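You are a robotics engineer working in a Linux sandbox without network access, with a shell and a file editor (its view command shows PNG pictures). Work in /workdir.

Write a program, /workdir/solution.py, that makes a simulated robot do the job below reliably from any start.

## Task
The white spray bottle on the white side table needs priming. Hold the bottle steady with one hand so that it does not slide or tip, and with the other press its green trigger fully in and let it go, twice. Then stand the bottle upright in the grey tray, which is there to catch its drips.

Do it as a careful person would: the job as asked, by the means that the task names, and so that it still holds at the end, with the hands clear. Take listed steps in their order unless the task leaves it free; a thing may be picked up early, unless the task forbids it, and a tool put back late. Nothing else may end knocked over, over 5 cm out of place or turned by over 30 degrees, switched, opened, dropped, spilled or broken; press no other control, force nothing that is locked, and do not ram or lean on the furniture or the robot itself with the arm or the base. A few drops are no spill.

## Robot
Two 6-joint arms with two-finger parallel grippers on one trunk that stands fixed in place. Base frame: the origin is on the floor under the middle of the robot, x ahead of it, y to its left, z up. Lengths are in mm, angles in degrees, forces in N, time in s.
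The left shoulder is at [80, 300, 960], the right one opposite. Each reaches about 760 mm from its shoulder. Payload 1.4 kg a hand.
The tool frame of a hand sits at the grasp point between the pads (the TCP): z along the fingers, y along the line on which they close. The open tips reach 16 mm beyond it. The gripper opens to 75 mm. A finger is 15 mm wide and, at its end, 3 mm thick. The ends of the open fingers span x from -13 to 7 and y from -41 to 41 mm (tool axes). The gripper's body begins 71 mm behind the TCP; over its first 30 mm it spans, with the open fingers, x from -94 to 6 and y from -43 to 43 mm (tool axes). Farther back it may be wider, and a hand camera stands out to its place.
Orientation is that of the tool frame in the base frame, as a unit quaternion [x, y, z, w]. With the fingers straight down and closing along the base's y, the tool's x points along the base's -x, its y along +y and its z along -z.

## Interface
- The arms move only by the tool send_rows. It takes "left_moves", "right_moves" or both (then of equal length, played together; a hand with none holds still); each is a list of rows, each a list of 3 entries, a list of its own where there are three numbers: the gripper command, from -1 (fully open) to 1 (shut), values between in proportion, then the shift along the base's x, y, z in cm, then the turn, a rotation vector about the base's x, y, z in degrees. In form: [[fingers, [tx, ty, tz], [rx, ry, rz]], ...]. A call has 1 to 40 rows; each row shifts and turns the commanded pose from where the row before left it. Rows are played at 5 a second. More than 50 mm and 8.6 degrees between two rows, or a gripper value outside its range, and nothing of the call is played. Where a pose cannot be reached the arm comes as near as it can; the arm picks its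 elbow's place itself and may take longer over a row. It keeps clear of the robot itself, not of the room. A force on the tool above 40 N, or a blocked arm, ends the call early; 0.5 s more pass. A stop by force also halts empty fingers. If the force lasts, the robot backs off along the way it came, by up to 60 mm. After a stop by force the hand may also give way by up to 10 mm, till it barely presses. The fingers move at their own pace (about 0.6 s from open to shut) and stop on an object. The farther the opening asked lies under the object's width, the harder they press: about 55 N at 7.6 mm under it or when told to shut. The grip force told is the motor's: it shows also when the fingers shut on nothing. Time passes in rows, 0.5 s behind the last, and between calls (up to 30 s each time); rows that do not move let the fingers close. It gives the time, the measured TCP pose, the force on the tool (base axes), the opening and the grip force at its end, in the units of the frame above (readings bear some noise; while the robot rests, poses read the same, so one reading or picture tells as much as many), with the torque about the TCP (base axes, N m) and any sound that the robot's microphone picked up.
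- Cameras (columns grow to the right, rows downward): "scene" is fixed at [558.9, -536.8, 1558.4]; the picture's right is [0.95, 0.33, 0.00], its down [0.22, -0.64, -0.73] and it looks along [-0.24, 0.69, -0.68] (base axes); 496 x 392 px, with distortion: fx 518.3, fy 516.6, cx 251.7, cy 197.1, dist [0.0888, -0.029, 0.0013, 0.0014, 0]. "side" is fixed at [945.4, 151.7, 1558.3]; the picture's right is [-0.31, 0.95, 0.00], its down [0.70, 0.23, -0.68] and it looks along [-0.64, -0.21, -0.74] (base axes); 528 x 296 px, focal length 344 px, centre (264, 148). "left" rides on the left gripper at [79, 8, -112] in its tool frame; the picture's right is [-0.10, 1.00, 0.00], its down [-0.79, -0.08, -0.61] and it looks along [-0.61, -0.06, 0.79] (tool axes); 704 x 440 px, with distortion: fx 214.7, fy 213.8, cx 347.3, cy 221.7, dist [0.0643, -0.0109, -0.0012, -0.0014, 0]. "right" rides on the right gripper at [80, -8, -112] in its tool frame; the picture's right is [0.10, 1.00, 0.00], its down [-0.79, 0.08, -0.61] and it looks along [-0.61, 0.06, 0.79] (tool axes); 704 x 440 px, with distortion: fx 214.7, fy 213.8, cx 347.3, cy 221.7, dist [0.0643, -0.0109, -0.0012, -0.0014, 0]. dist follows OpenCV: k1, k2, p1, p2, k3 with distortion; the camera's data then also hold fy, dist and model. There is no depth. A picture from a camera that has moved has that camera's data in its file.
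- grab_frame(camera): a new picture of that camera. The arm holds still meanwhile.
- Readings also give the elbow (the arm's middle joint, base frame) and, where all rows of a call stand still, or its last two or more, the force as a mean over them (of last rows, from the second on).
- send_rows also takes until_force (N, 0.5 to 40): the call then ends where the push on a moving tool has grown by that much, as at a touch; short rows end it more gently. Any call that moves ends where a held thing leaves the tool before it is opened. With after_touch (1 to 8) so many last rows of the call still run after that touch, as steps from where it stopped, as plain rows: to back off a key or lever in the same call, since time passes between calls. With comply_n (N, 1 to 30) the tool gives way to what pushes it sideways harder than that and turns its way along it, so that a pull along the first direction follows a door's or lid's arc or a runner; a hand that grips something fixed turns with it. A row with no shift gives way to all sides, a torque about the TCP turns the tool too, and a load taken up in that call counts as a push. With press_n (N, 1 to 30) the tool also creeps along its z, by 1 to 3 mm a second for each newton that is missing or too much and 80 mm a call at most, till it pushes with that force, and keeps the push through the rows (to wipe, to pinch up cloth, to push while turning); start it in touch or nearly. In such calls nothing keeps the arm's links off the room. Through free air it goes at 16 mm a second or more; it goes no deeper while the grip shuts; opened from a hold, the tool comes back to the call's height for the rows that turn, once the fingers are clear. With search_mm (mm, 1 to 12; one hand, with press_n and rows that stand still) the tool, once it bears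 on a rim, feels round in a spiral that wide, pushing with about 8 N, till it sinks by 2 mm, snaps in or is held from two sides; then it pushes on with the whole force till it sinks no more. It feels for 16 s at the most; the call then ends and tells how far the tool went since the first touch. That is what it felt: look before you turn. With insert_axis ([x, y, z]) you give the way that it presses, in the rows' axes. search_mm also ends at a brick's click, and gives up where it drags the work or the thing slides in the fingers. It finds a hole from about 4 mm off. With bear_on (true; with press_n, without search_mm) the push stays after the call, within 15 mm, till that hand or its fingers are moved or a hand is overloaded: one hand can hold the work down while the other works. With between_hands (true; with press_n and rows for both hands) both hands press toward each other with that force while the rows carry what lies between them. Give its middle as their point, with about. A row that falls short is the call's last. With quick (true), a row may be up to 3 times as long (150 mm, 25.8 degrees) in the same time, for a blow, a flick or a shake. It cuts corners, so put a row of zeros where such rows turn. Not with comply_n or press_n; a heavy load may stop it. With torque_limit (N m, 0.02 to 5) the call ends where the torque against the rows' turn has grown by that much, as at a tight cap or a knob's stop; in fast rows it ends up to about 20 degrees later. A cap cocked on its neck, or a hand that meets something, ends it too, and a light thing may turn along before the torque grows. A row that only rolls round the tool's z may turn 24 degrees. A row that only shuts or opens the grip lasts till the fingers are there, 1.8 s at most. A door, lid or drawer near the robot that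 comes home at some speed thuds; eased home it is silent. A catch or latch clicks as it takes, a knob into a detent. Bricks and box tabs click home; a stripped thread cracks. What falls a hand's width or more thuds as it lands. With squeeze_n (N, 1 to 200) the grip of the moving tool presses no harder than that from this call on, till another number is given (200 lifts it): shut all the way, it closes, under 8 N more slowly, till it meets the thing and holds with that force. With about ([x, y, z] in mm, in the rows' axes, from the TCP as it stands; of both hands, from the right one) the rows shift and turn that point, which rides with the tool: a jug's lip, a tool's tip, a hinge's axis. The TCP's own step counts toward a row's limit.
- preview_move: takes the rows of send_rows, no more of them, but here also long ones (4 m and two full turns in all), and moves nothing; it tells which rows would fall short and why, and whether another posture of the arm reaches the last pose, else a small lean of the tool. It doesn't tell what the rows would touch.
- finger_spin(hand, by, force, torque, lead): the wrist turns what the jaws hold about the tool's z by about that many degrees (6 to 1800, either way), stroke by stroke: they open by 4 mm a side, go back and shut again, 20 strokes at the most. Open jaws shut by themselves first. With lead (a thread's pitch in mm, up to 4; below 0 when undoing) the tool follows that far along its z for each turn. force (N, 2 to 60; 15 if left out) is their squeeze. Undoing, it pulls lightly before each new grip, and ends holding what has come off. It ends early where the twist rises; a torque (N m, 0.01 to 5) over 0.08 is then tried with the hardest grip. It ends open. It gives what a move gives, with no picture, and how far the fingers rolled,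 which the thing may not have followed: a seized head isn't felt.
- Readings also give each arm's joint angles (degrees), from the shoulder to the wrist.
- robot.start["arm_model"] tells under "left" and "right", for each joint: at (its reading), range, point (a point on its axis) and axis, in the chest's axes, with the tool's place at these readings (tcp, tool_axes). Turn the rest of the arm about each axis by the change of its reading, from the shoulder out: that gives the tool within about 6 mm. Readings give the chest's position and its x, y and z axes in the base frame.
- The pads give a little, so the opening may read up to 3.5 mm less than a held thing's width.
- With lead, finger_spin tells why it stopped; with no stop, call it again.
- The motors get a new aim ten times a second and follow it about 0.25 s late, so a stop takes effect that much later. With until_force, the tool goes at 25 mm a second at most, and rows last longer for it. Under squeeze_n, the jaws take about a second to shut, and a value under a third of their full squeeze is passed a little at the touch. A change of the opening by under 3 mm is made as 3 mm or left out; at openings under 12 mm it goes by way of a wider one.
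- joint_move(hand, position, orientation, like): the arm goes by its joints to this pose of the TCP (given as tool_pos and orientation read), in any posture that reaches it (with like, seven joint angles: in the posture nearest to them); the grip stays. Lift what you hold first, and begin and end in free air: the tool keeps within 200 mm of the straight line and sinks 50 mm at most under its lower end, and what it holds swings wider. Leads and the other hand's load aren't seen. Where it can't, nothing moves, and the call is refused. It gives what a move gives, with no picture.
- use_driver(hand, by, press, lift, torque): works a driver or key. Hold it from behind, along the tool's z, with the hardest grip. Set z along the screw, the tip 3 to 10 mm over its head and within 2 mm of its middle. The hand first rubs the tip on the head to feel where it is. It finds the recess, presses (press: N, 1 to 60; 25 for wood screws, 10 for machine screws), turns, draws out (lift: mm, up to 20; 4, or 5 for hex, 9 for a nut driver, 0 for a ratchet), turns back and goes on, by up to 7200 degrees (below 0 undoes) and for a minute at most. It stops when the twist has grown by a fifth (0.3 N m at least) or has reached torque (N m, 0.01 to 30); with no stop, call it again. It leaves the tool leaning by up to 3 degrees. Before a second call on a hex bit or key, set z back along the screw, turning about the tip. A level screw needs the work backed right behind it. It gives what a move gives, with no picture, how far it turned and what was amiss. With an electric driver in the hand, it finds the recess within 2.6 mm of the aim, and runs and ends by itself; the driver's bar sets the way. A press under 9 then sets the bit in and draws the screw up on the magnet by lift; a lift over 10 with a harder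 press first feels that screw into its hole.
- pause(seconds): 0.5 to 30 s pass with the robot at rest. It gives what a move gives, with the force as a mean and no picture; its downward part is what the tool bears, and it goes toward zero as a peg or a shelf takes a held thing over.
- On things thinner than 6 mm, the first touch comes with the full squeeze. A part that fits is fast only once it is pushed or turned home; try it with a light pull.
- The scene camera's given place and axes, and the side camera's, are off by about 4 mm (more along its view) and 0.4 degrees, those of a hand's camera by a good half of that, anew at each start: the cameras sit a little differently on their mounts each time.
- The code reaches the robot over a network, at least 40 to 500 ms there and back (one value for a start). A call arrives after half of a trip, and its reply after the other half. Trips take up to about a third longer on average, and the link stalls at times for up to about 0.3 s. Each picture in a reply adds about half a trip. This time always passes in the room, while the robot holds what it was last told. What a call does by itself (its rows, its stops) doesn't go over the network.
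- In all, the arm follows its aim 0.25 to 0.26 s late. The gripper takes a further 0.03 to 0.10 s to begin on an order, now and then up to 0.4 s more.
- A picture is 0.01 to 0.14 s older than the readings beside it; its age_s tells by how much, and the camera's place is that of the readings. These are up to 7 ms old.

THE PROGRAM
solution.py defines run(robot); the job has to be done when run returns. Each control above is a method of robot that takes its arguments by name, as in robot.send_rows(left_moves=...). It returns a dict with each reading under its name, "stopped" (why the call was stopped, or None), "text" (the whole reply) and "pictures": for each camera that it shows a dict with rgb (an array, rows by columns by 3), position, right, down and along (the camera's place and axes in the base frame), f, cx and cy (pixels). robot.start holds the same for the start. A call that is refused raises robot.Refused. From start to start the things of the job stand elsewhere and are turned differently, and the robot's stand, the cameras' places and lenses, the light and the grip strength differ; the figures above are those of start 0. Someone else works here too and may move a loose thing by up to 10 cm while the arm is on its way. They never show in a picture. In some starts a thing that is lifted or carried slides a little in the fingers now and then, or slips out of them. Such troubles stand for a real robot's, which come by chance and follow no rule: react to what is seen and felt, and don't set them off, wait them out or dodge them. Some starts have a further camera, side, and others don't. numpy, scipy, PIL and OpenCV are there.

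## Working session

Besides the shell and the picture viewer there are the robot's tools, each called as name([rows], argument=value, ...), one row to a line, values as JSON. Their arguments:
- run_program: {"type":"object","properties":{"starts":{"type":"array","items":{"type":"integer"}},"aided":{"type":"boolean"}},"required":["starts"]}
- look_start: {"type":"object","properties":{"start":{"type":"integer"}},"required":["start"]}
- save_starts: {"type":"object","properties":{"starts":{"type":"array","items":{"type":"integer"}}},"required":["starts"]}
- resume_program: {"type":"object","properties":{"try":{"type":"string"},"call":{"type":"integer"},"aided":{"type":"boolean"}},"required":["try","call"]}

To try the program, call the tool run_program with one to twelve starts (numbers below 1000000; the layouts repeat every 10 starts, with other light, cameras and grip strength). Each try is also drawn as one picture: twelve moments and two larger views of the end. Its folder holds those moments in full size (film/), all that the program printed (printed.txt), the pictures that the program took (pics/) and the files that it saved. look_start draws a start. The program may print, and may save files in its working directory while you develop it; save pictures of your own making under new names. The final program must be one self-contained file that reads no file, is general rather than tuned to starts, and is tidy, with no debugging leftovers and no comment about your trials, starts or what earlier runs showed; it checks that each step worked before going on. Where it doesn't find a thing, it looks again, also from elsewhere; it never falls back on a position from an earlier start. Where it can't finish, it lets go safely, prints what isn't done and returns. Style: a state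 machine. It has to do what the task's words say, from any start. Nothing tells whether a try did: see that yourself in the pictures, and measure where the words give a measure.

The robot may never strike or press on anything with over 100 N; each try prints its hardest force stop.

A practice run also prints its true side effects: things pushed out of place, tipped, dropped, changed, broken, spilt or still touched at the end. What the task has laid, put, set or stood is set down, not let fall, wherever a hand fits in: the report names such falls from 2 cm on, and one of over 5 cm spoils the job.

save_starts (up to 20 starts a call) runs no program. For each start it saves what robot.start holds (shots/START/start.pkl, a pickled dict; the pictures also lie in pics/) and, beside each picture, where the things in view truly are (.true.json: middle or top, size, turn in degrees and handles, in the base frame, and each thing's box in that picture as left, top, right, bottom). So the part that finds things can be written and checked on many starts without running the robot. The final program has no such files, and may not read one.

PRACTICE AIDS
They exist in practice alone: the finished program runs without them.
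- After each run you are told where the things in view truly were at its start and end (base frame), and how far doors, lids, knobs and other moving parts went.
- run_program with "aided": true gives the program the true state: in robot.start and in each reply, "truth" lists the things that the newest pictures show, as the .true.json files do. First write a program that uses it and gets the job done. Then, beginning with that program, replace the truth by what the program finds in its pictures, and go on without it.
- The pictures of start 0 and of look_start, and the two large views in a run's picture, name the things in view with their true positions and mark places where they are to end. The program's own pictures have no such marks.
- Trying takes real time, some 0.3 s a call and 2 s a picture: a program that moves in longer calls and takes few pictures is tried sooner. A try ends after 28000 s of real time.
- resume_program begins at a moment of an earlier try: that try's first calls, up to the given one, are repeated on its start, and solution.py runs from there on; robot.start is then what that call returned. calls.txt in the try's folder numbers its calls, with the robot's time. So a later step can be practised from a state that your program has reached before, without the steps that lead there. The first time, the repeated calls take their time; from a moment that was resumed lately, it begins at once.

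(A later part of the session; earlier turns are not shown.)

```bash
cd /workdir && ls -la . src dev runs | head -100 && cat src/_head.py src/a_geom.py src/b_arm.py
```

```text
.:
total 56
drwxr-xr-x  8 agent agent 4096 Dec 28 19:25 .
drwxr-xr-x 22 root  root  4096 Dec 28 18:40 ..
drwxr-xr-x  2 agent agent 4096 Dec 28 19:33 dev
-rw-r--r--  1 agent agent  831 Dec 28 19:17 k0.py
-rw-r--r--  1 agent agent  796 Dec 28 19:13 m2.py
-rw-r--r--  1 agent agent  775 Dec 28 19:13 mont.py
drwxr-xr-x  2 agent agent 4096 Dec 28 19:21 pics
drwxr-xr-x 13 agent agent 4096 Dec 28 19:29 runs
drwxr-xr-x 22 agent agent 4096 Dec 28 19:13 shots
-rw-r--r--  1 agent agent 4481 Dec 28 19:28 solution.py
drwxr-xr-x  2 agent agent 4096 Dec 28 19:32 src
drwxr-xr-x  3 agent agent 4096 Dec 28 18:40 start0
-rw-r--r--  1 agent agent  715 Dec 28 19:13 summ.py

dev:
total 80
drwxr-xr-x 2 agent agent 4096 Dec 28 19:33 .
drwxr-xr-x 8 agent agent 4096 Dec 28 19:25 ..
-rw-r--r-- 1 agent agent 1561 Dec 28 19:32 base.py
-rw-r--r-- 1 agent agent  852 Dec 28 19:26 cam.py
-rw-r--r-- 1 agent agent 1506 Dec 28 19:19 e2.py
-rw-r--r-- 1 agent agent 1128 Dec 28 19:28 e3.py
-rw-r--r-- 1 agent agent 1555 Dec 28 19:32 fingerfit.py
-rw-r--r-- 1 agent agent 1274 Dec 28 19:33 fingerfit2.py
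-rw-r--r-- 1 agent agent 2105 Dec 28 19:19 kin.py
-rw-r--r-- 1 agent agent 1248 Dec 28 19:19 mv.py
-rw-r--r-- 1 agent agent 1608 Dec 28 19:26 shape.json
-rw-r--r-- 1 agent agent 8258 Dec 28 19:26 shapefit.py
-rw-r--r-- 1 agent agent  488 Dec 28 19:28 t1.py
-rw-r--r-- 1 agent agent  550 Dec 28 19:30 v1.py
-rw-r--r-- 1 agent agent  991 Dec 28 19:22 v2.py
-rw-r--r-- 1 agent agent 1579 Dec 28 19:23 v3.py
-rw-r--r-- 1 agent agent  802 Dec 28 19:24 v4.py
-rw-r--r-- 1 agent agent 1025 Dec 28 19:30 v5.py

runs:
total 52
drwxr-xr-x 13 agent agent 4096 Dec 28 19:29 .
drwxr-xr-x  8 agent agent 4096 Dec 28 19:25 ..
drwxr-xr-x  4 agent agent 4096 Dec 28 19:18 002_start0
drwxr-xr-x  4 agent agent 4096 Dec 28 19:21 003_start2
drwxr-xr-x  4 agent agent 4096 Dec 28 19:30 004_start0
drwxr-xr-x  4 agent agent 4096 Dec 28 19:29 004_start1
drwxr-xr-x  4 agent agent 4096 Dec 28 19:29 004_start15
drwxr-xr-x  4 agent agent 4096 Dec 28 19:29 004_start18
drwxr-xr-x  4 agent agent 4096 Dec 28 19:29 004_start19
drwxr-xr-x  4 agent agent 4096 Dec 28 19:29 004_start3
drwxr-xr-x  4 agent agent 4096 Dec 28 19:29 004_start4
drwxr-xr-x  4 agent agent 4096 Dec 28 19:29 004_start6
drwxr-xr-x  4 agent agent 4096 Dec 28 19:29 004_start7

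src:
total 44
drwxr-xr-x 2 agent agent  4096 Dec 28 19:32 .
drwxr-xr-x 8 agent agent  4096 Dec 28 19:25 ..
-rw-r--r-- 1 agent agent   224 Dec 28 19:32 _head.py
-rw-r--r-- 1 agent agent  1502 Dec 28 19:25 a_geom.py
-rw-r--r-- 1 agent agent  2565 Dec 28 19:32 b_arm.py
-rw-r--r-- 1 agent agent  6186 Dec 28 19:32 c_shapes.py
-rw-r--r-- 1 agent agent 13125 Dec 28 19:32 d_vision.py
"""Prime the spray bottle and stand it in the tray."""
import copy
import functools
import itertools

import cv2
import numpy as np
from scipy.spatial import ConvexHull, cKDTree
from scipy.spatial.transform import Rotation

# ---------------------------------------------------------------- geometry

UP = np.array([0.0, 0.0, 1.0])
norm = np.linalg.norm


def rot(vector):
    """Rotation matrix of a rotation vector in degrees."""
    return cv2.Rodrigues(np.radians(np.asarray(vector, float)))[0]


def rotvec(R):
    return np.degrees(Rotation.from_matrix(R).as_rotvec())


def rx(angle):
    return rot([angle, 0, 0])


def ry(angle):
    return rot([0, angle, 0])


def rz(angle):
    return rot([0, 0, angle])


def pose(R=None, p=(0, 0, 0)):
    T = np.eye(4)
    if R is not None:
        T[:3, :3] = R
    T[:3, 3] = p
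    return T


def inv(T):
    return pose(T[:3, :3].T, -T[:3, :3].T @ T[:3, 3])


def apply(T, points):
    return np.asarray(points, float) @ T[:3, :3].T + T[:3, 3]


def shifted(T, by):
    return pose(T[:3, :3], T[:3, 3] + by)


def twist(x, pivot):
    """The rigid motion that shifts by x[:3] and turns by x[3:] about pivot."""
    R = rot(x[3:])
    return pose(R, pivot + x[:3] - R @ pivot)


def wrap(angle, period=360.0):
    return (angle + period / 2) % period - period / 2


def yaw_of(T):
    return np.degrees(np.arctan2(T[1, 0], T[0, 0]))


def tilt_of(T):
    return np.degrees(np.arccos(np.clip(T[2, 2], -1, 1)))


def aim(azimuth, pitch, roll=0.0):
    """Tool orientation: fingers toward azimuth, pitch below level, camera underneath."""
    return rz(azimuth) @ ry(90 + pitch) @ rz(roll)


def box(xs, ys, zs):
    return np.array(list(itertools.product(xs, ys, zs)), float)


# ---------------------------------------------------------------- the arms

HANDS = ("left", "right")
ARM_BASE = {"left": np.array([60.0, 300.0, 960.0]), "right": np.array([60.0, -300.0, 960.0])}
SHOULDER, UPPER_ARM, FOREARM = (20, 0, 0), (0, 0, 264), (-60, 0, 245)
WRIST, WRIST_TO_TCP = (0, 0, 74), (44, 0, 166.3)
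JOINT_LOW = np.array([-148.0, -88.0, 24.0, -88.0, -88.0, -118.0])
JOINT_HIGH = np.array([148.0, 118.0, 175.0, 88.0, 88.0, 118.0])
FULL_OPENING = 75.0


def other(hand):
    return HANDS[1 - HANDS.index(hand)]


def link_frames(hand, q):
    """Frames of the upper arm, forearm, wrist link and tool at joint angles q."""
    upper = pose(rz(q[0]), ARM_BASE[hand]) @ pose(ry(q[1]), SHOULDER)
    fore = upper @ pose(ry(q[2]), UPPER_ARM)
    wrist = fore @ pose(ry(q[3]), FOREARM)
    return upper, fore, wrist, wrist @ pose(rx(q[4]) @ rz(q[5]), WRIST) @ pose(p=WRIST_TO_TCP)


def joints_for(hand, T):
    """Elbow-up joint angles for a tool pose, or None where it is out of reach."""
    w = apply(T, -np.array(WRIST_TO_TCP)) - ARM_BASE[hand]
    swing = np.degrees(np.arctan2(w[1], w[0]))
    M = rz(-swing) @ T[:3, :3]
    lean = (np.arctan2(M[0, 2], M[2, 2]) + 1) % (2 * np.pi) - 1
    out = np.hypot(w[0], w[1]) - SHOULDER[0] - WRIST[2] * np.sin(lean)
    up = w[2] - WRIST[2] * np.cos(lean)
    a, b = norm(UPPER_ARM), norm(FOREARM)
    cosine = (out ** 2 + up ** 2 - a ** 2 - b ** 2) / (2 * a * b)
    if abs(cosine) >= 1:
        return None
    bend = np.arccos(cosine)
    shoulder = np.arctan2(out, up) - np.arctan2(b * np.sin(bend), a + b * np.cos(bend))
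    elbow = bend - np.arctan2(FOREARM[0], FOREARM[2])
    return np.r_[swing, np.degrees([shoulder, elbow, lean - shoulder - elbow,
                                    np.arcsin(np.clip(-M[1, 2], -1, 1)),
                                    np.arctan2(M[1, 0], M[1, 1])])]


def joint_room(hand, *poses):
    """Degrees left to the nearest joint limit over these tool poses; below 0 is out of reach."""
    room = np.inf
    for T in poses:
        q = joints_for(hand, T)
        if q is None:
            return -90.0
        room = min(room, (q - JOINT_LOW).min(), (JOINT_HIGH - q).min())
    return room


def read_tool(readings, hand):
    return pose(Rotation.from_quat(readings[hand + "_orientation"]).as_matrix(),
                readings[hand + "_tool_pos"])


def read_joints(readings, hand):
    q = np.delete(np.array(readings[hand + "_joint angles"], float), 2) - [0, 0, 0, 0, 90, 0]
    side = 1 if hand == "left" else -1
    return q * [-side, 1, 1, 1, -side, -side]
```

```bash
cd /workdir && cat src/c_shapes.py src/d_vision.py
```

```text
# ---------------------------------------------------------------- shapes

WHITE, GREEN, DARK = 1, 2, 3
TABLE_TOP = 820.0

# The bottle's frame: origin under its middle, x toward the nozzle, z up.
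# Sections of its body: height, half length, half width, squareness.
BOTTLE_SECTIONS = [(0, 47, 24, 2.6), (6, 52.5, 28, 2.6), (100, 53, 29, 2.6), (114, 49.6, 27.1, 2.6),
                   (129, 42, 22.9, 2.5), (145, 33.5, 20.4, 2.4), (161, 24.9, 20.8, 2.2),
                   (180, 15.3, 15.3, 2), (190.5, 13.7, 13.7, 2), (210, 13.7, 13.7, 2)]
# Collar and stem: radius, bottom, top.
BOTTLE_ROUNDS = [(16.2, 210, 228.3), (10.9, 228.3, 240)]
# Flat parts: colour, half width, outline in x and z.
BOTTLE_SLABS = [
    (WHITE, 11.3, [(-16.9, 238.2), (43.7, 248.5), (43.7, 269.5), (-19.8, 269.5), (-31.4, 262.4)]),
    (WHITE, 11.3, [(-16.9, 238.2), (-31.4, 262.4), (-39.5, 232.4), (-33.7, 227.7)]),
    (GREEN, 7.2, [(43.7, 254), (57.5, 254), (57.5, 268.7), (43.7, 268.7)])]
TRIGGER_SLABS = [(GREEN, 6.1, [(31.1, 247), (40.1, 248), (46.5, 222.7), (39.6, 222.7)]),
                 (GREEN, 6.1, [(38.5, 203), (43.7, 203), (46.5, 222.7), (39.6, 222.7)])]
TRIGGER_PIVOT, TRIGGER_TRAVEL = np.array([35.5, 0.0, 248.0]), 20.0
# Labels: side, half length, top.
BOTTLE_LABELS = [(1, 49, 101.4), (-1, 45.2, 88.5)]
TRAY_OUTSIDE, TRAY_INSIDE, TRAY_HEIGHT, TRAY_FLOOR = (67.5, 47.5), (63.5, 43.5), 28.0, 3.0
# Sections of a finger in the tool frame: z, x from, x to, thickness.
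FINGER_SECTIONS = [(16, -6, 4, 2.5), (0, -20, 5, 4.5), (-20, -37, 6, 8), (-40, -54, 7, 15),
                   (-57, -98, 7, 22), (-70, -98, 7, 22)]


def oval(z, a, b, squareness=2.0, count=32):
    t = np.linspace(0, 2 * np.pi, count, endpoint=False)
    r = (abs(np.cos(t)) ** squareness + abs(np.sin(t)) ** squareness) ** (-1 / squareness)
    return np.stack([a * r * np.cos(t), b * r * np.sin(t), np.full(count, float(z))], 1)


def rod(radius, bottom, top, count=32):
    return np.r_[oval(bottom, radius, radius, count=count), oval(top, radius, radius, count=count)]


def slab(half_width, outline):
    return np.array([(x, y, z) for x, z in outline for y in (-half_width, half_width)], float)


def skin(pieces, spacing):
    """Points spread over the surfaces of convex pieces."""
    points = []
    for corners in pieces:
        for a, b, c in corners[ConvexHull(corners).simplices]:
            n = int(max(norm(b - a), norm(c - b), norm(a - c)) / spacing) + 1
            u, v = np.triu_indices(n + 1)
            points.append(a + np.outer(u / n, b - a) + np.outer(1 - v / n, c - a))
    points = np.concatenate(points)
    return points[np.unique(np.round(points / (0.7 * spacing)), axis=0, return_index=True)[1]]


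class Shape:
    """Convex pieces with a colour each, and the borders of green prints on them."""

    def __init__(self, pieces, prints=(), seen_above=-np.inf):
        self.pieces = pieces          # (corners, colour)
        self.prints = prints          # (start, end, surface normal, direction away from the green)
        self.seen_above = seen_above  # the outline below this z isn't used
        self.corners = np.concatenate([corners for corners, _ in pieces])

    def skin(self):
        return skin([corners for corners, _ in self.pieces], 3.0)

    def tree(self):
        return cKDTree(self.skin)


def trigger_pose(angle):
    return twist(np.array([0, 0, 0, 0, angle, 0.0]), TRIGGER_PIVOT)


def label_borders():
    _, a, b, n = BOTTLE_SECTIONS[2]
    borders = []
    for side, half, top in BOTTLE_LABELS:
        x = np.linspace(-half, half, 13)
        y = side * b * (1 - abs(x / a) ** n) ** (1 / n)
        rim = np.stack([x, y, np.full(13, top)], 1)
        normals = np.sign(rim) * abs(rim / [a, b, 1]) ** (n - 1) / [a, b, np.inf]
        normals /= norm(normals, axis=1)[:, None]
        borders += [(rim[k], rim[k + 1], (normals[k] + normals[k + 1]) / 2, UP) for k in range(12)]
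        borders += [(rim[k], rim[k] * [1, 1, 0], normals[k],
                     np.cross(normals[k], UP) * side * np.sign(x[k])) for k in (0, 12)]
    return borders


@functools.cache
def bottle_shape(trigger=0.0):
    rings = [oval(*section) for section in BOTTLE_SECTIONS]
    pieces = [(np.r_[low, high], WHITE) for low, high in zip(rings, rings[1:])]
    pieces += [(rod(*size), GREEN) for size in BOTTLE_ROUNDS]
    pieces += [(slab(*size), colour) for colour, *size in BOTTLE_SLABS]
    pieces += [(apply(trigger_pose(trigger), slab(*size)), colour) for colour, *size in TRIGGER_SLABS]
    return Shape(pieces, label_borders(), seen_above=TRAY_HEIGHT + 4)


@functools.cache
def tray_shape():
    corner = 5.0
    middles = box(*[(corner - half, half - corner) for half in TRAY_OUTSIDE], [0])
    return Shape([(np.concatenate([rod(corner, 0, TRAY_HEIGHT, 12) + m for m in middles]), DARK)])


def finger_pieces(opening):
    return [np.concatenate([box((x0, x1), side * (opening / 2 + np.array([0, thick])), [z])
                            for z, x0, x1, thick in sections])
            for side in (-1, 1) for sections in zip(FINGER_SECTIONS, FINGER_SECTIONS[1:])]


PALM_PIECES = [box((-98, 7), (-43, 43), (-88, -66)),           # slides of the fingers
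               box((-98, -70), (-22, 22), (-120, -88)),
               rod(30, -196, -88, 12) + (-44, 0, 0),           # motor
               box((-15, 75), (-13, 13), (-124, -112)),        # camera stalk
               box((72, 101), (-21, 21), (-135, -106))]        # camera
LINK_PIECES = [[box((-42, 42), (-42, 42), (-35, 300))],
               [box((-98, -20), (-40, 40), (-40, 280)), box((-40, 40), (-45, 45), (-40, 40))],
               [box((-38, 38), (-40, 40), (-35, 45)), box((-105, -30), (-32, 32), (20, 106))]]
PALM_SKIN = skin(PALM_PIECES, 12.0)
LINK_SKINS = [skin(pieces, 24.0) for pieces in LINK_PIECES]


@functools.cache
def hand_skin(opening):
    return np.r_[skin(finger_pieces(opening), 5.0), PALM_SKIN]


def arm_skin(hand, q, opening):
    *links, tool = link_frames(hand, q)
    return np.concatenate([apply(tool, hand_skin(round(opening)))]
                          + [apply(T, points) for T, points in zip(links, LINK_SKINS)])


# ---------------------------------------------------------------- vision

FIXED_CAMERA_DOUBT = np.array([5.0, 5.0, 5.0, 0.4, 0.4, 0.4])
HAND_DOUBT = np.array([10.0, 10.0, 12.0, 3.0, 3.0, 3.0])
STANDING = np.array([60.0, 60.0, 1.0, 0.1, 0.1, 25.0])  # freedom of a thing that stands
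LOOSE = np.array([30.0, 30.0, 30.0, 8.0, 8.0, 12.0])    # freedom of a thing that is carried
PINNED = np.full(6, 0.01)


def sample(image, uv):
    """Interpolated image values at pixel places of any shape; 0 outside the picture."""
    uv = np.asarray(uv, np.float32)
    rows = uv.reshape(-1, uv.shape[-2], 2)
    values = np.concatenate([cv2.remap(image, rows[i:i + 30000], None, cv2.INTER_LINEAR)
                             for i in range(0, len(rows), 30000)])
    return values.reshape(uv.shape[:-1] + image.shape[2:])


def greenness(rgb):
    return (rgb[..., 1] - np.maximum(rgb[..., 0], rgb[..., 2])) / (rgb.sum(-1) + 30)


def paint(mask, uv, value):
    cv2.fillConvexPoly(mask, np.round(cv2.convexHull(uv.astype(np.float32)) * 16).astype(np.int32),
                       value, shift=4)


def grown(mask, pixels):
    return cv2.dilate(mask, np.ones((2 * pixels + 1, 2 * pixels + 1), np.uint8))


class Thing:
    """A shape, where it is believed to be, and how freely a fit may move it."""

    def __init__(self, shape, T, doubt=STANDING):
        self.shape, self.T, self.doubt = shape, T, doubt


class View:
    """A picture. Its camera truly is at error @ read; a fit estimates that error."""

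    def __init__(self, name, picture, readings):
        self.name, self.readings = name, readings
        self.image = cv2.GaussianBlur(picture["rgb"].astype(np.float32), (0, 0), 0.6)
        self.size = np.array(self.image.shape[1::-1])
        self.green = np.clip((greenness(self.image) - 0.015) / 0.1, 0, 1)
        self.light = self.image.mean(-1)
        self.focal = np.array([picture["f"], picture.get("fy", picture["f"])])
        self.centre = np.array([picture["cx"], picture["cy"]])
        self.dist = np.array(picture.get("dist", np.zeros(5)), float)
        axes = np.array([picture["right"], picture["down"], picture["along"]], float).T
        self.read = pose(Rotation.from_matrix(axes).as_matrix(), picture["position"])
        self.error = np.eye(4)
        self.hidden = np.zeros(self.light.shape, np.uint8)
        self.pivot, self.doubt = self.read[:3, 3], FIXED_CAMERA_DOUBT
        if name in HANDS:
            self.tool = read_tool(readings, name)
            self.pivot, self.doubt = self.tool[:3, 3], HAND_DOUBT
            self.settle_on_fingers()

    @property
    def T(self):
        return self.error @ self.read

    def pixels(self, points):
        """Pixel places of points in the camera's frame."""
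        z = np.maximum(points[..., 2], 5.0)
        x, y = points[..., 0] / z, points[..., 1] / z
        k1, k2, p1, p2, k3 = self.dist
        r2 = np.minimum(x * x + y * y, 4.5)
        gain = 1 + r2 * (k1 + r2 * (k2 + r2 * k3))
        return np.stack([x * gain + 2 * p1 * x * y + p2 * (r2 + 2 * x * x),
                         y * gain + 2 * p2 * x * y + p1 * (r2 + 2 * y * y)], -1) * self.focal + self.centre

    def project(self, points):
        return self.pixels(apply(inv(self.T), points))

    def on_plane(self, uv, height):
        """Where the rays through these pixels meet a level plane."""
        K = np.array([[self.focal[0], 0, self.centre[0]], [0, self.focal[1], self.centre[1]], [0, 0, 1]])
        xy = cv2.undistortPoints(np.asarray(uv, float).reshape(-1, 1, 2), K, self.dist)[:, 0]
        rays = np.c_[xy, np.ones(len(xy))] @ self.T[:3, :3].T
        reach = (height - self.T[2, 3]) / np.where(abs(rays[:, 2]) < 1e-6, 1e-6, rays[:, 2])
        return self.T[:3, 3] + rays * np.where(reach > 0, reach, 1e6)[:, None]

    def settle_on_fingers(self):
        """Correct the hand camera's mount by where its own fingers show."""
        pieces = finger_pieces(self.readings[self.name + "_grip_width"])
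        fingers = Thing(Shape([(p, DARK) for p in pieces], seen_above=-45), self.tool, PINNED)
        doubt, self.doubt = self.doubt, np.array([1.5, 1.5, 1.5, 0.2, 0.2, 0.2])
        fit([self], [fingers], (5, 4, 3, 2))
        self.read, self.error, self.doubt = self.T, np.eye(4), doubt

    def hide_robot(self, point):
        """Mark the pixels where an arm may cover what lies at point."""
        self.hidden[:] = 0
        far = norm(point - self.read[:3, 3]) + 30
        for hand in HANDS:
            *links, tool = link_frames(hand, read_joints(self.readings, hand))
            pieces = finger_pieces(self.readings[hand + "_grip_width"])
            if hand == self.name:
                pieces = [apply(self.tool, p) for p in pieces + PALM_PIECES[:2]]
            else:
                pieces = [apply(tool, p) for p in pieces + PALM_PIECES]
                pieces += [apply(T, p) for T, group in zip(links, LINK_PIECES) for p in group]
            mask = np.zeros_like(self.hidden)
            for corners in pieces:
                seen = apply(inv(self.read), corners)
                if seen[:, 2].min() > 15 and (hand == self.name or norm(seen.mean(0)) < far):
                    paint(mask, self.pixels(seen), 1)
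            self.hidden |= grown(mask, 3)

    def shows(self, uv, cover=None):
        """Which of these pixel places lie in the picture, uncovered."""
        inside = ((uv > 4) & (uv < self.size - 5)).all(-1)
        u, v = np.moveaxis(np.clip(np.round(uv), 0, self.size - 1).astype(int), -1, 0)
        return inside & ((self.hidden if cover is None else cover)[v, u] == 0)


class Outline:
    """The visible edges of a thing in a view: base-frame points, pixel normals and kinds."""

    def __init__(self, view, thing, in_front=(), spacing=3.0):
        to_camera = inv(view.T) @ thing.T
        colours = np.zeros_like(view.hidden)
        edges = []
        for corners, colour in sorted(thing.shape.pieces,
                                      key=lambda p: -norm(apply(to_camera, p[0].mean(0)))):
            seen = apply(to_camera, corners)
            if seen[:, 2].min() > 10:
                uv = view.pixels(seen)
                paint(colours, uv, colour)
                hull = corners[cv2.convexHull(uv.astype(np.float32), returnPoints=False)[:, 0]]
                edges.append(np.c_[hull, np.roll(hull, -1, 0), np.full(len(hull), colour)])
        eye = inv(to_camera)[:3, 3]
        for a, b, normal, away in thing.shape.prints:
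            if normal @ (eye - a) > 0.3 * norm(eye - a):
                edges.append([np.r_[a, b, 0] if np.cross(b - a, away) @ normal > 0 else np.r_[b, a, 0]])
        edges = np.concatenate(edges + [np.zeros((1, 7))])
        steps = view.pixels(apply(to_camera, edges[:, 3:6])) - view.pixels(apply(to_camera, edges[:, :3]))
        lengths = np.clip(norm(steps, axis=1), 1e-6, 600)
        ends = np.cumsum(lengths)
        along = np.arange(spacing / 2, ends[-1], spacing)
        k = np.searchsorted(ends, along)
        t = ((ends[k] - along) / lengths[k])[:, None]
        local, kind = edges[k, :3] * t + edges[k, 3:6] * (1 - t), edges[k, 6]
        uv = view.pixels(apply(to_camera, local))
        normals = steps[k, ::-1] * [1, -1] / norm(steps[k], axis=1)[:, None]
        inner, outer = (colours[tuple(np.clip(np.round(uv + d * normals), 0, view.size - 1).astype(int).T[::-1])]
                        for d in (-1.5, 2.0))
        cover = view.hidden.copy()
        for blocker in in_front:
            mask = np.zeros_like(cover)
            for corners, _ in blocker.shape.pieces:
                paint(mask, view.project(apply(blocker.T, corners)), 1)
            cover |= grown(mask, 4)
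        keep = np.where(kind == 0, (inner == WHITE) & (outer == WHITE), (inner == kind) & (outer != kind))
        keep &= view.shows(uv, cover) & (local[:, 2] > thing.shape.seen_above)
        self.view, self.local, self.uv = view, local[keep], uv[keep]
        self.points = apply(thing.T, self.local)
        self.normals = np.where((outer == GREEN)[:, None], -normals, normals)[keep]
        self.kind = np.where((kind == 0) | (outer == GREEN), GREEN, kind)[keep]

    def __len__(self):
        return len(self.kind)

    def evidence(self, uv, gap=2.0):
        """How much the picture looks like these edges, were they at uv: about 1 each if so."""
        view, inside, outside = self.view, uv - gap * self.normals, uv + gap * self.normals
        green_in, green_out = sample(view.green, inside), sample(view.green, outside)
        light_in, light_out = sample(view.light, inside), sample(view.light, outside)
        contrast = (light_out - light_in) / (np.maximum(light_in, light_out) + 10)
        white = np.clip(abs(contrast) / 0.2, 0, 1) * np.clip((light_in - 45) / 40, 0, 1) * (1 - green_out)
        dark = np.clip(contrast / 0.25, -1, 1)
        return np.select([self.kind == GREEN, self.kind == WHITE], [green_in - green_out, white], dark) \
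            * view.shows(uv)

    def score(self, motions, gap=2.0, white=0.3):
        """Summed evidence for each rigid motion of the thing."""
        if not len(self):
            return np.zeros(len(motions))
        M = inv(self.view.T) @ motions
        weights = np.where(self.kind == WHITE, white, 1.0)
        return np.concatenate([
            self.evidence(self.view.pixels(self.points @ part[:, :3, :3].transpose(0, 2, 1)
                                           + part[:, None, :3, 3]), gap) @ weights
            for part in np.array_split(M, len(M) * len(self) // 200000 + 1)])

    def only(self, which):
        part = copy.copy(self)
        for field in ("local", "uv", "points", "normals", "kind"):
            setattr(part, field, getattr(self, field)[which])
        return part

    def find(self, reach):
        """Per point: how far along its normal the matching edge lies (px), and a weight."""
        steps = np.arange(-reach - 1, reach + 1.1, 0.5)
        uv = self.uv + steps[:, None, None] * self.normals
        colours = sample(self.view.image, uv)
        slope = norm(colours[2:] - colours[:-2], axis=-1)
        peak = (slope[1:-1] >= slope[:-2]) & (slope[1:-1] >= slope[2:])
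        match = np.clip(self.evidence(uv[2:-2]) * 1.5, 0, 1) * np.clip(slope[1:-1] / 12, 0, 1) * peak
        best = np.argmax(match * slope[1:-1] ** 0.4 * np.exp(-0.5 * (steps[2:-2, None] / reach) ** 2), 0)
        each = np.arange(len(self))
        before, at, after = slope[best, each], slope[best + 1, each], slope[best + 2, each]
        fine = 0.25 * np.clip((after - before) / np.maximum(2 * at - before - after, 1e-3), -1, 1)
        return steps[best + 2] + fine, match[best, each] * np.where(self.kind == WHITE, 0.5, 1.0)

    def support(self, kind=None):
        """The share of these edges that the picture confirms to within about a pixel."""
        part = self if kind is None else self.only(self.kind == kind)
        if len(part) < 4:
            return 0.0
        offset, weight = part.find(2.5)
        return float(np.mean((abs(offset) < 1.3) & (weight > 0.2)))


def departure(T, prior, pivot):
    """The twist about pivot that carries prior to T."""
    D = T @ inv(prior)
    return np.r_[apply(D, pivot) - pivot, rotvec(D[:3, :3])]


def fit(views, things, reaches=(8, 6, 5, 4, 3, 2.5, 2.5), priors=None):
    """Move things and cameras, each within its doubt, till the outlines lie on the pictures' edges.

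    A thing may hide those listed after it. Returns the covariance of the things' twists."""
    priors = priors or [thing.T for thing in things] + [view.error for view in views]
    stiffness = np.concatenate([item.doubt for item in things + views]) ** -2.0
    for reach in reaches:
        states = [thing.T for thing in things] + [view.error for view in views]
        pivots = [thing.T[:3, 3] for thing in things] + [view.pivot for view in views]
        A = np.diag(stiffness)
        b = -stiffness * np.concatenate([departure(*x) for x in zip(states, priors, pivots)])
        for (i, thing), (j, view) in itertools.product(enumerate(things), enumerate(views, len(things))):
            outline = Outline(view, thing, things[:i])
            if len(outline) < 4:
                continue
            offset, weight = outline.find(reach)
            weight = 0.5 * weight / (1 + (offset / (0.3 * reach)) ** 2)
            slopes = np.stack([((view.project(outline.points + 0.1 * axis) - outline.uv)
                                * outline.normals).sum(1) / 0.1 for axis in np.eye(3)], 1)
            J = np.zeros((len(outline), len(b)))
            for k, sign in ((i, 1), (j, -1)):
                J[:, 6 * k:6 * k + 6] = sign * np.c_[slopes, np.radians(np.cross(outline.points - pivots[k], slopes))]
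            A += J.T @ (J * weight[:, None])
            b += J.T @ (weight * offset)
        moves = [twist(x, pivot) for x, pivot in zip(np.linalg.solve(A, b).reshape(-1, 6), pivots)]
        for thing, move in zip(things, moves):
            thing.T = move @ thing.T
        for view, move in zip(views, moves[len(things):]):
            view.error = move @ view.error
    return np.linalg.inv(A)[:6 * len(things), :6 * len(things)]
```

```bash
cd /workdir && cat dev/base.py dev/mv.py dev/e3.py mont.py; wc dev/kin.py
```

```text
import sys,json,pickle,time,glob,os; sys.path.insert(0,'/workdir')
from mont import mont
for _f in ['/workdir/src/_head.py']+sorted(glob.glob('/workdir/src/[a-z]_*.py')): exec(compile(open(_f).read(),_f,'exec'))
np.set_printoptions(precision=1,suppress=True,linewidth=190)
def thing(tr,n,key='centre'): return [t for t in tr if t['name']==n and key in t][0]
def true_bottle(tr):
    b=thing(tr,'spray bottle');R=rz(b['yaw']+180)
    return pose(R,np.array(b['centre'])+R@[-2.3,0,-135])
def true_tray(tr):
    b=thing(tr,'housing tray');return pose(rz(b['yaw']),np.array(b['centre'])-[0,0,14])
def start_truth(i): return sum([json.load(open(f))['things'] for f in glob.glob(f'/workdir/shots/{i}/pics/*.true.json')],[])
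def draw(view,things,S=3,flip=True,pad=12,full=False):
    os_=[Outline(view,t,things[:i]) for i,t in enumerate(things)];os_=[o for o in os_ if len(o)]
    q=np.concatenate([o.uv for o in os_]) if os_ and not full else np.array([[0,0],view.size])
    lo=np.maximum(q.min(0)-pad,0).astype(int);hi=(q.max(0)+pad).astype(int)
    im=view.image[lo[1]:hi[1],lo[0]:hi[0],::-1].astype(np.uint8).copy()
    h=view.hidden[lo[1]:hi[1],lo[0]:hi[0]];im[(h>0)&(cv2.erode(h,np.ones((3,3),np.uint8))==0)]=(255,80,0)
    im=cv2.resize(im,None,fx=S,fy=S,interpolation=cv2.INTER_CUBIC)
    for o in os_:
        off,w=o.find(2.5)
        for u,ok in zip((o.uv-lo+.5)*S-.5,(abs(off)<1.3)&(w>.2)): cv2.circle(im,tuple(np.round(u).astype(int)),max(1,S//2),(0,0,255) if ok else (0,255,255),-1)
    return im[::-1,::-1].copy() if flip and view.name in HANDS else im
class Rig:
    def __init__(s,robot):
        s.robot=robot;s.r=robot.start;s.g={'left':-1,'right':-1}
    def T(s,h): return tool(s.r,h)
    def rows(s,h,Ts):
        out=[]
        for A,B in zip(Ts,Ts[1:]):
            out.append([s.g[h],((B[:3,3]-A[:3,3])/10).tolist(),rotvec(B[:3,:3]@A[:3,:3].T).tolist()])
        return out
    def send(s,h,rows,**k):
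        for i in range(0,len(rows),40):
            s.r=s.robot.send_rows(**{h+'_moves':rows[i:i+40]},**k)
            if s.r['stopped']: print('STOP',h,s.r['stopped']); return False
        return True
    def line(s,h,B,mm=30,deg=6,**k):
        A=s.T(h);v=rotvec(B[:3,:3]@A[:3,:3].T);d=B[:3,3]-A[:3,3]
        n=int(max(np.linalg.norm(d)/mm,np.linalg.norm(v)/deg))+1
        return s.send(h,[[s.g[h],(d/n/10).tolist(),(v/n).tolist()]]*n,**k)
    def joints(s,h,B):
        a=ik(h,s.T(h));b=ik(h,B);n=2
        while True:
            Ts=[fk(h,a+(b-a)*t)[0] for t in np.linspace(0,1,n)]
            rows=s.rows(h,Ts)
            if max(np.linalg.norm(r[1]) for r in rows)<4 and max(np.linalg.norm(r[2]) for r in rows)<7.5: break
            n+=1
        return s.send(h,rows)
    def grip(s,h,w,**k):
        s.g[h]=float(np.clip(1-2*w/75,-1,1));s.send(h,[[s.g[h],[0,0,0],[0,0,0]]],**k)
import pickle
def run(robot):
    g=Rig(robot);log=[]
    b=[t for t in robot.start['truth'] if t['name']=='spray bottle'][0]
    c=np.array(b['centre']);psi=b['yaw']+180
    def snap(cam,tag):
        r=robot.grab_frame(camera=cam);log.append(dict(tag=tag,cam=cam,pic=r['pictures'][cam],truth=robot.start['truth'],r={k:v for k,v in g.r.items() if k not in('pictures','text')}))
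    S={'left':pose(aim(-40,42),[340,230,1160]),'right':pose(aim(35,36),[330,-290,1150])}
    for h in('left','right'):
        g.line(h,pose(aim(0,42),[380,300 if h=='left' else -320,1150]));g.joints(h,S[h])
    for cam in robot.start['pictures']: snap(cam,'survey')
    for h in('left','right'):
        opts=[]
        for al in(0,90,180,270):
            R=aim(psi+al,5);Ts=[pose(R,np.array([c[0],c[1],1020])-R[:,2]*d) for d in(125,80)]
            opts.append((min(margin(ik(h,T)) for T in Ts),al,Ts))
        m,al,Ts=max(opts,key=lambda o:o[0]);print(h,m,al)
        if m<2: continue
        g.joints(h,Ts[0])
        for T in Ts: g.line(h,T);snap(h,f'al{al}')
        g.line(h,Ts[0]);g.joints(h,S[h])
    pickle.dump(log,open('log.pkl','wb'))
import pickle,cv2,numpy as np,sys
def mont(ims,cols,w,h):
    rows=(len(ims)+cols-1)//cols
    M=np.zeros((rows*h,cols*w,3),np.uint8)
    for i,im in enumerate(ims):
        if im is None: continue
        s=min(w/im.shape[1],h/im.shape[0]); im=cv2.resize(im,None,fx=s,fy=s,interpolation=cv2.INTER_AREA if s<1 else cv2.INTER_CUBIC)[:h,:w]
        M[i//cols*h:i//cols*h+im.shape[0],i%cols*w:i%cols*w+im.shape[1]]=im
    return M
if __name__=='__main__':
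  for nm,rg in (('a',range(0,10)),('b',range(10,20))):
    ims=[]
    for i in rg:
        s=pickle.load(open(f'shots/{i}/start.pkl','rb'))
        im=s['pictures']['scene']['rgb'][:,:,::-1].copy(); cv2.putText(im,str(i),(5,25),0,.8,(0,0,255),2); ims.append(im)
    cv2.imwrite(f'pics/scene_{nm}.png',mont(ims,4,500,400))
  47  101 2105 dev/kin.py
```

View /workdir/start0/pics/000_scene.png

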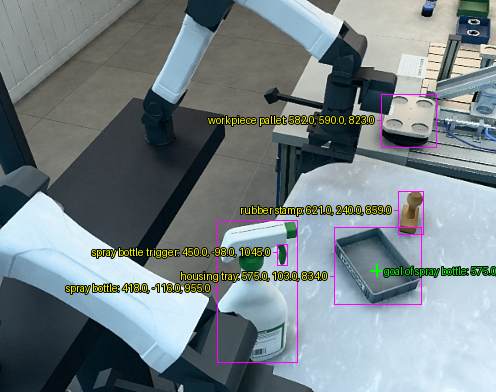

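```bash
cd /workdir && cat shots/0/pics/*side.true.json | head -80; ls pics; cat dev/v5.py dev/t1.py
```

```text
{"time_s": 0.0, "things": [{"name": "spray bottle", "centre": [418.0, -116.0, 955.0], "size": [111.0, 58.0, 270.0], "yaw": -151.0, "tilt": 0, "foot_top_z": [820.0, 1090.0], "box": [217, 87, 243, 186]}, {"name": "spray bottle trigger", "centre": [450.0, -98.0, 1045.0], "handles": [[456.0, -95.0, 1040.0]], "moves": "turns", "axis": [-0.48, 0.87, 0.0], "pivot": [447.0, -100.0, 1068.0], "now": -0.0, "shut_open": [0.0, 20.0], "box": [223, 117, 231, 130]}, {"name": "housing tray", "top": [575.0, 103.0, 823.0], "size": [127.0, 87.0], "yaw": -50.0}, {"name": "rubber stamp", "centre": [621.0, 240.0, 859.0], "size": [62.0, 30.0, 78.0], "yaw": -90.0, "tilt": 0, "foot_top_z": [820.0, 898.0], "box": [336, 263, 368, 294]}, {"name": "housing tray", "centre": [575.0, 103.0, 834.0], "size": [135.0, 95.0, 28.0], "yaw": -50.0, "tilt": 0, "foot_top_z": [820.0, 848.0], "box": [261, 214, 331, 274]}, {"name": "workpiece pallet", "centre": [582.0, 590.0, 823.0], "size": [162.0, 110.0, 46.0], "yaw": -90.0, "tilt": 0, "foot_top_z": [800.0, 846.0], "box": [483, 280, 528, 296]}]}a.png
b.png
right_all.png
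scene_a.png
scene_b.png
side_all.png
zoom.png
import sys,glob; sys.path.insert(0,'.')
from mont import *
pics=[]
l=pickle.load(open('runs/003_start2/log.pkl','rb'));pics+=[l[11]['pic']['rgb'],l[14]['pic']['rgb']]
l=pickle.load(open('runs/004_start15/log.pkl','rb'));pics+=[l[-1]['pic']['rgb']]
l=pickle.load(open('runs/004_start1/log.pkl','rb'));pics+=[l[1]['pic']['rgb']]
pics+=[pickle.load(open('shots/17/start.pkl','rb'))['pictures']['side']['rgb']]
ims=[]
for p in pics:
    I=cv2.GaussianBlur(p.astype(np.float32),(0,0),.6)
    g1=(I[...,1]-np.maximum(I[...,0],I[...,2]))/(I.sum(-1)+30)
    L=np.log(I+12);u=L[...,1]-.35*L[...,0]-.65*L[...,2];v=L[...,1]-L[...,0]
    print(np.median(u),np.median(v),np.median(g1))
    g2=np.minimum(u-np.median(u),v-np.median(v))
    f=lambda g:cv2.applyColorMap(np.clip(g*255,0,255).astype(np.uint8),cv2.COLORMAP_INFERNO)
    ims+=[p[:,:,::-1],f(g1/.2),f(g2/.5)]
ims=[i[20:340,200:520] if i.shape[0]==440 else i[0:296,100:396] for i in ims]
cv2.imwrite('pics/a.png',mont([ims[3*i+j] for j in range(3) for i in range(5)],5,320,320))
exec(open('dev/kin.py').read())
print(ik('left',pose(aim(-40,42),[340,230,1160])),ik('right',pose(aim(50,42),[300,-290,1160])))
import pickle,json
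for i in range(10):
  b=[t for t in json.load(open(f'shots/{i}/pics/000_scene.true.json'))['things'] if t['name']=='spray bottle'][0];c=b['centre'];psi=b['yaw']+180
  print(i,[(h,[int(min(margin(ik(h,pose(aim(psi+al,5),np.array([c[0],c[1],1020])-aim(psi+al,5)[:,2]*d))) for d in(125,0))) for al in(0,90,180,270)]) for h in('left','right')])
```

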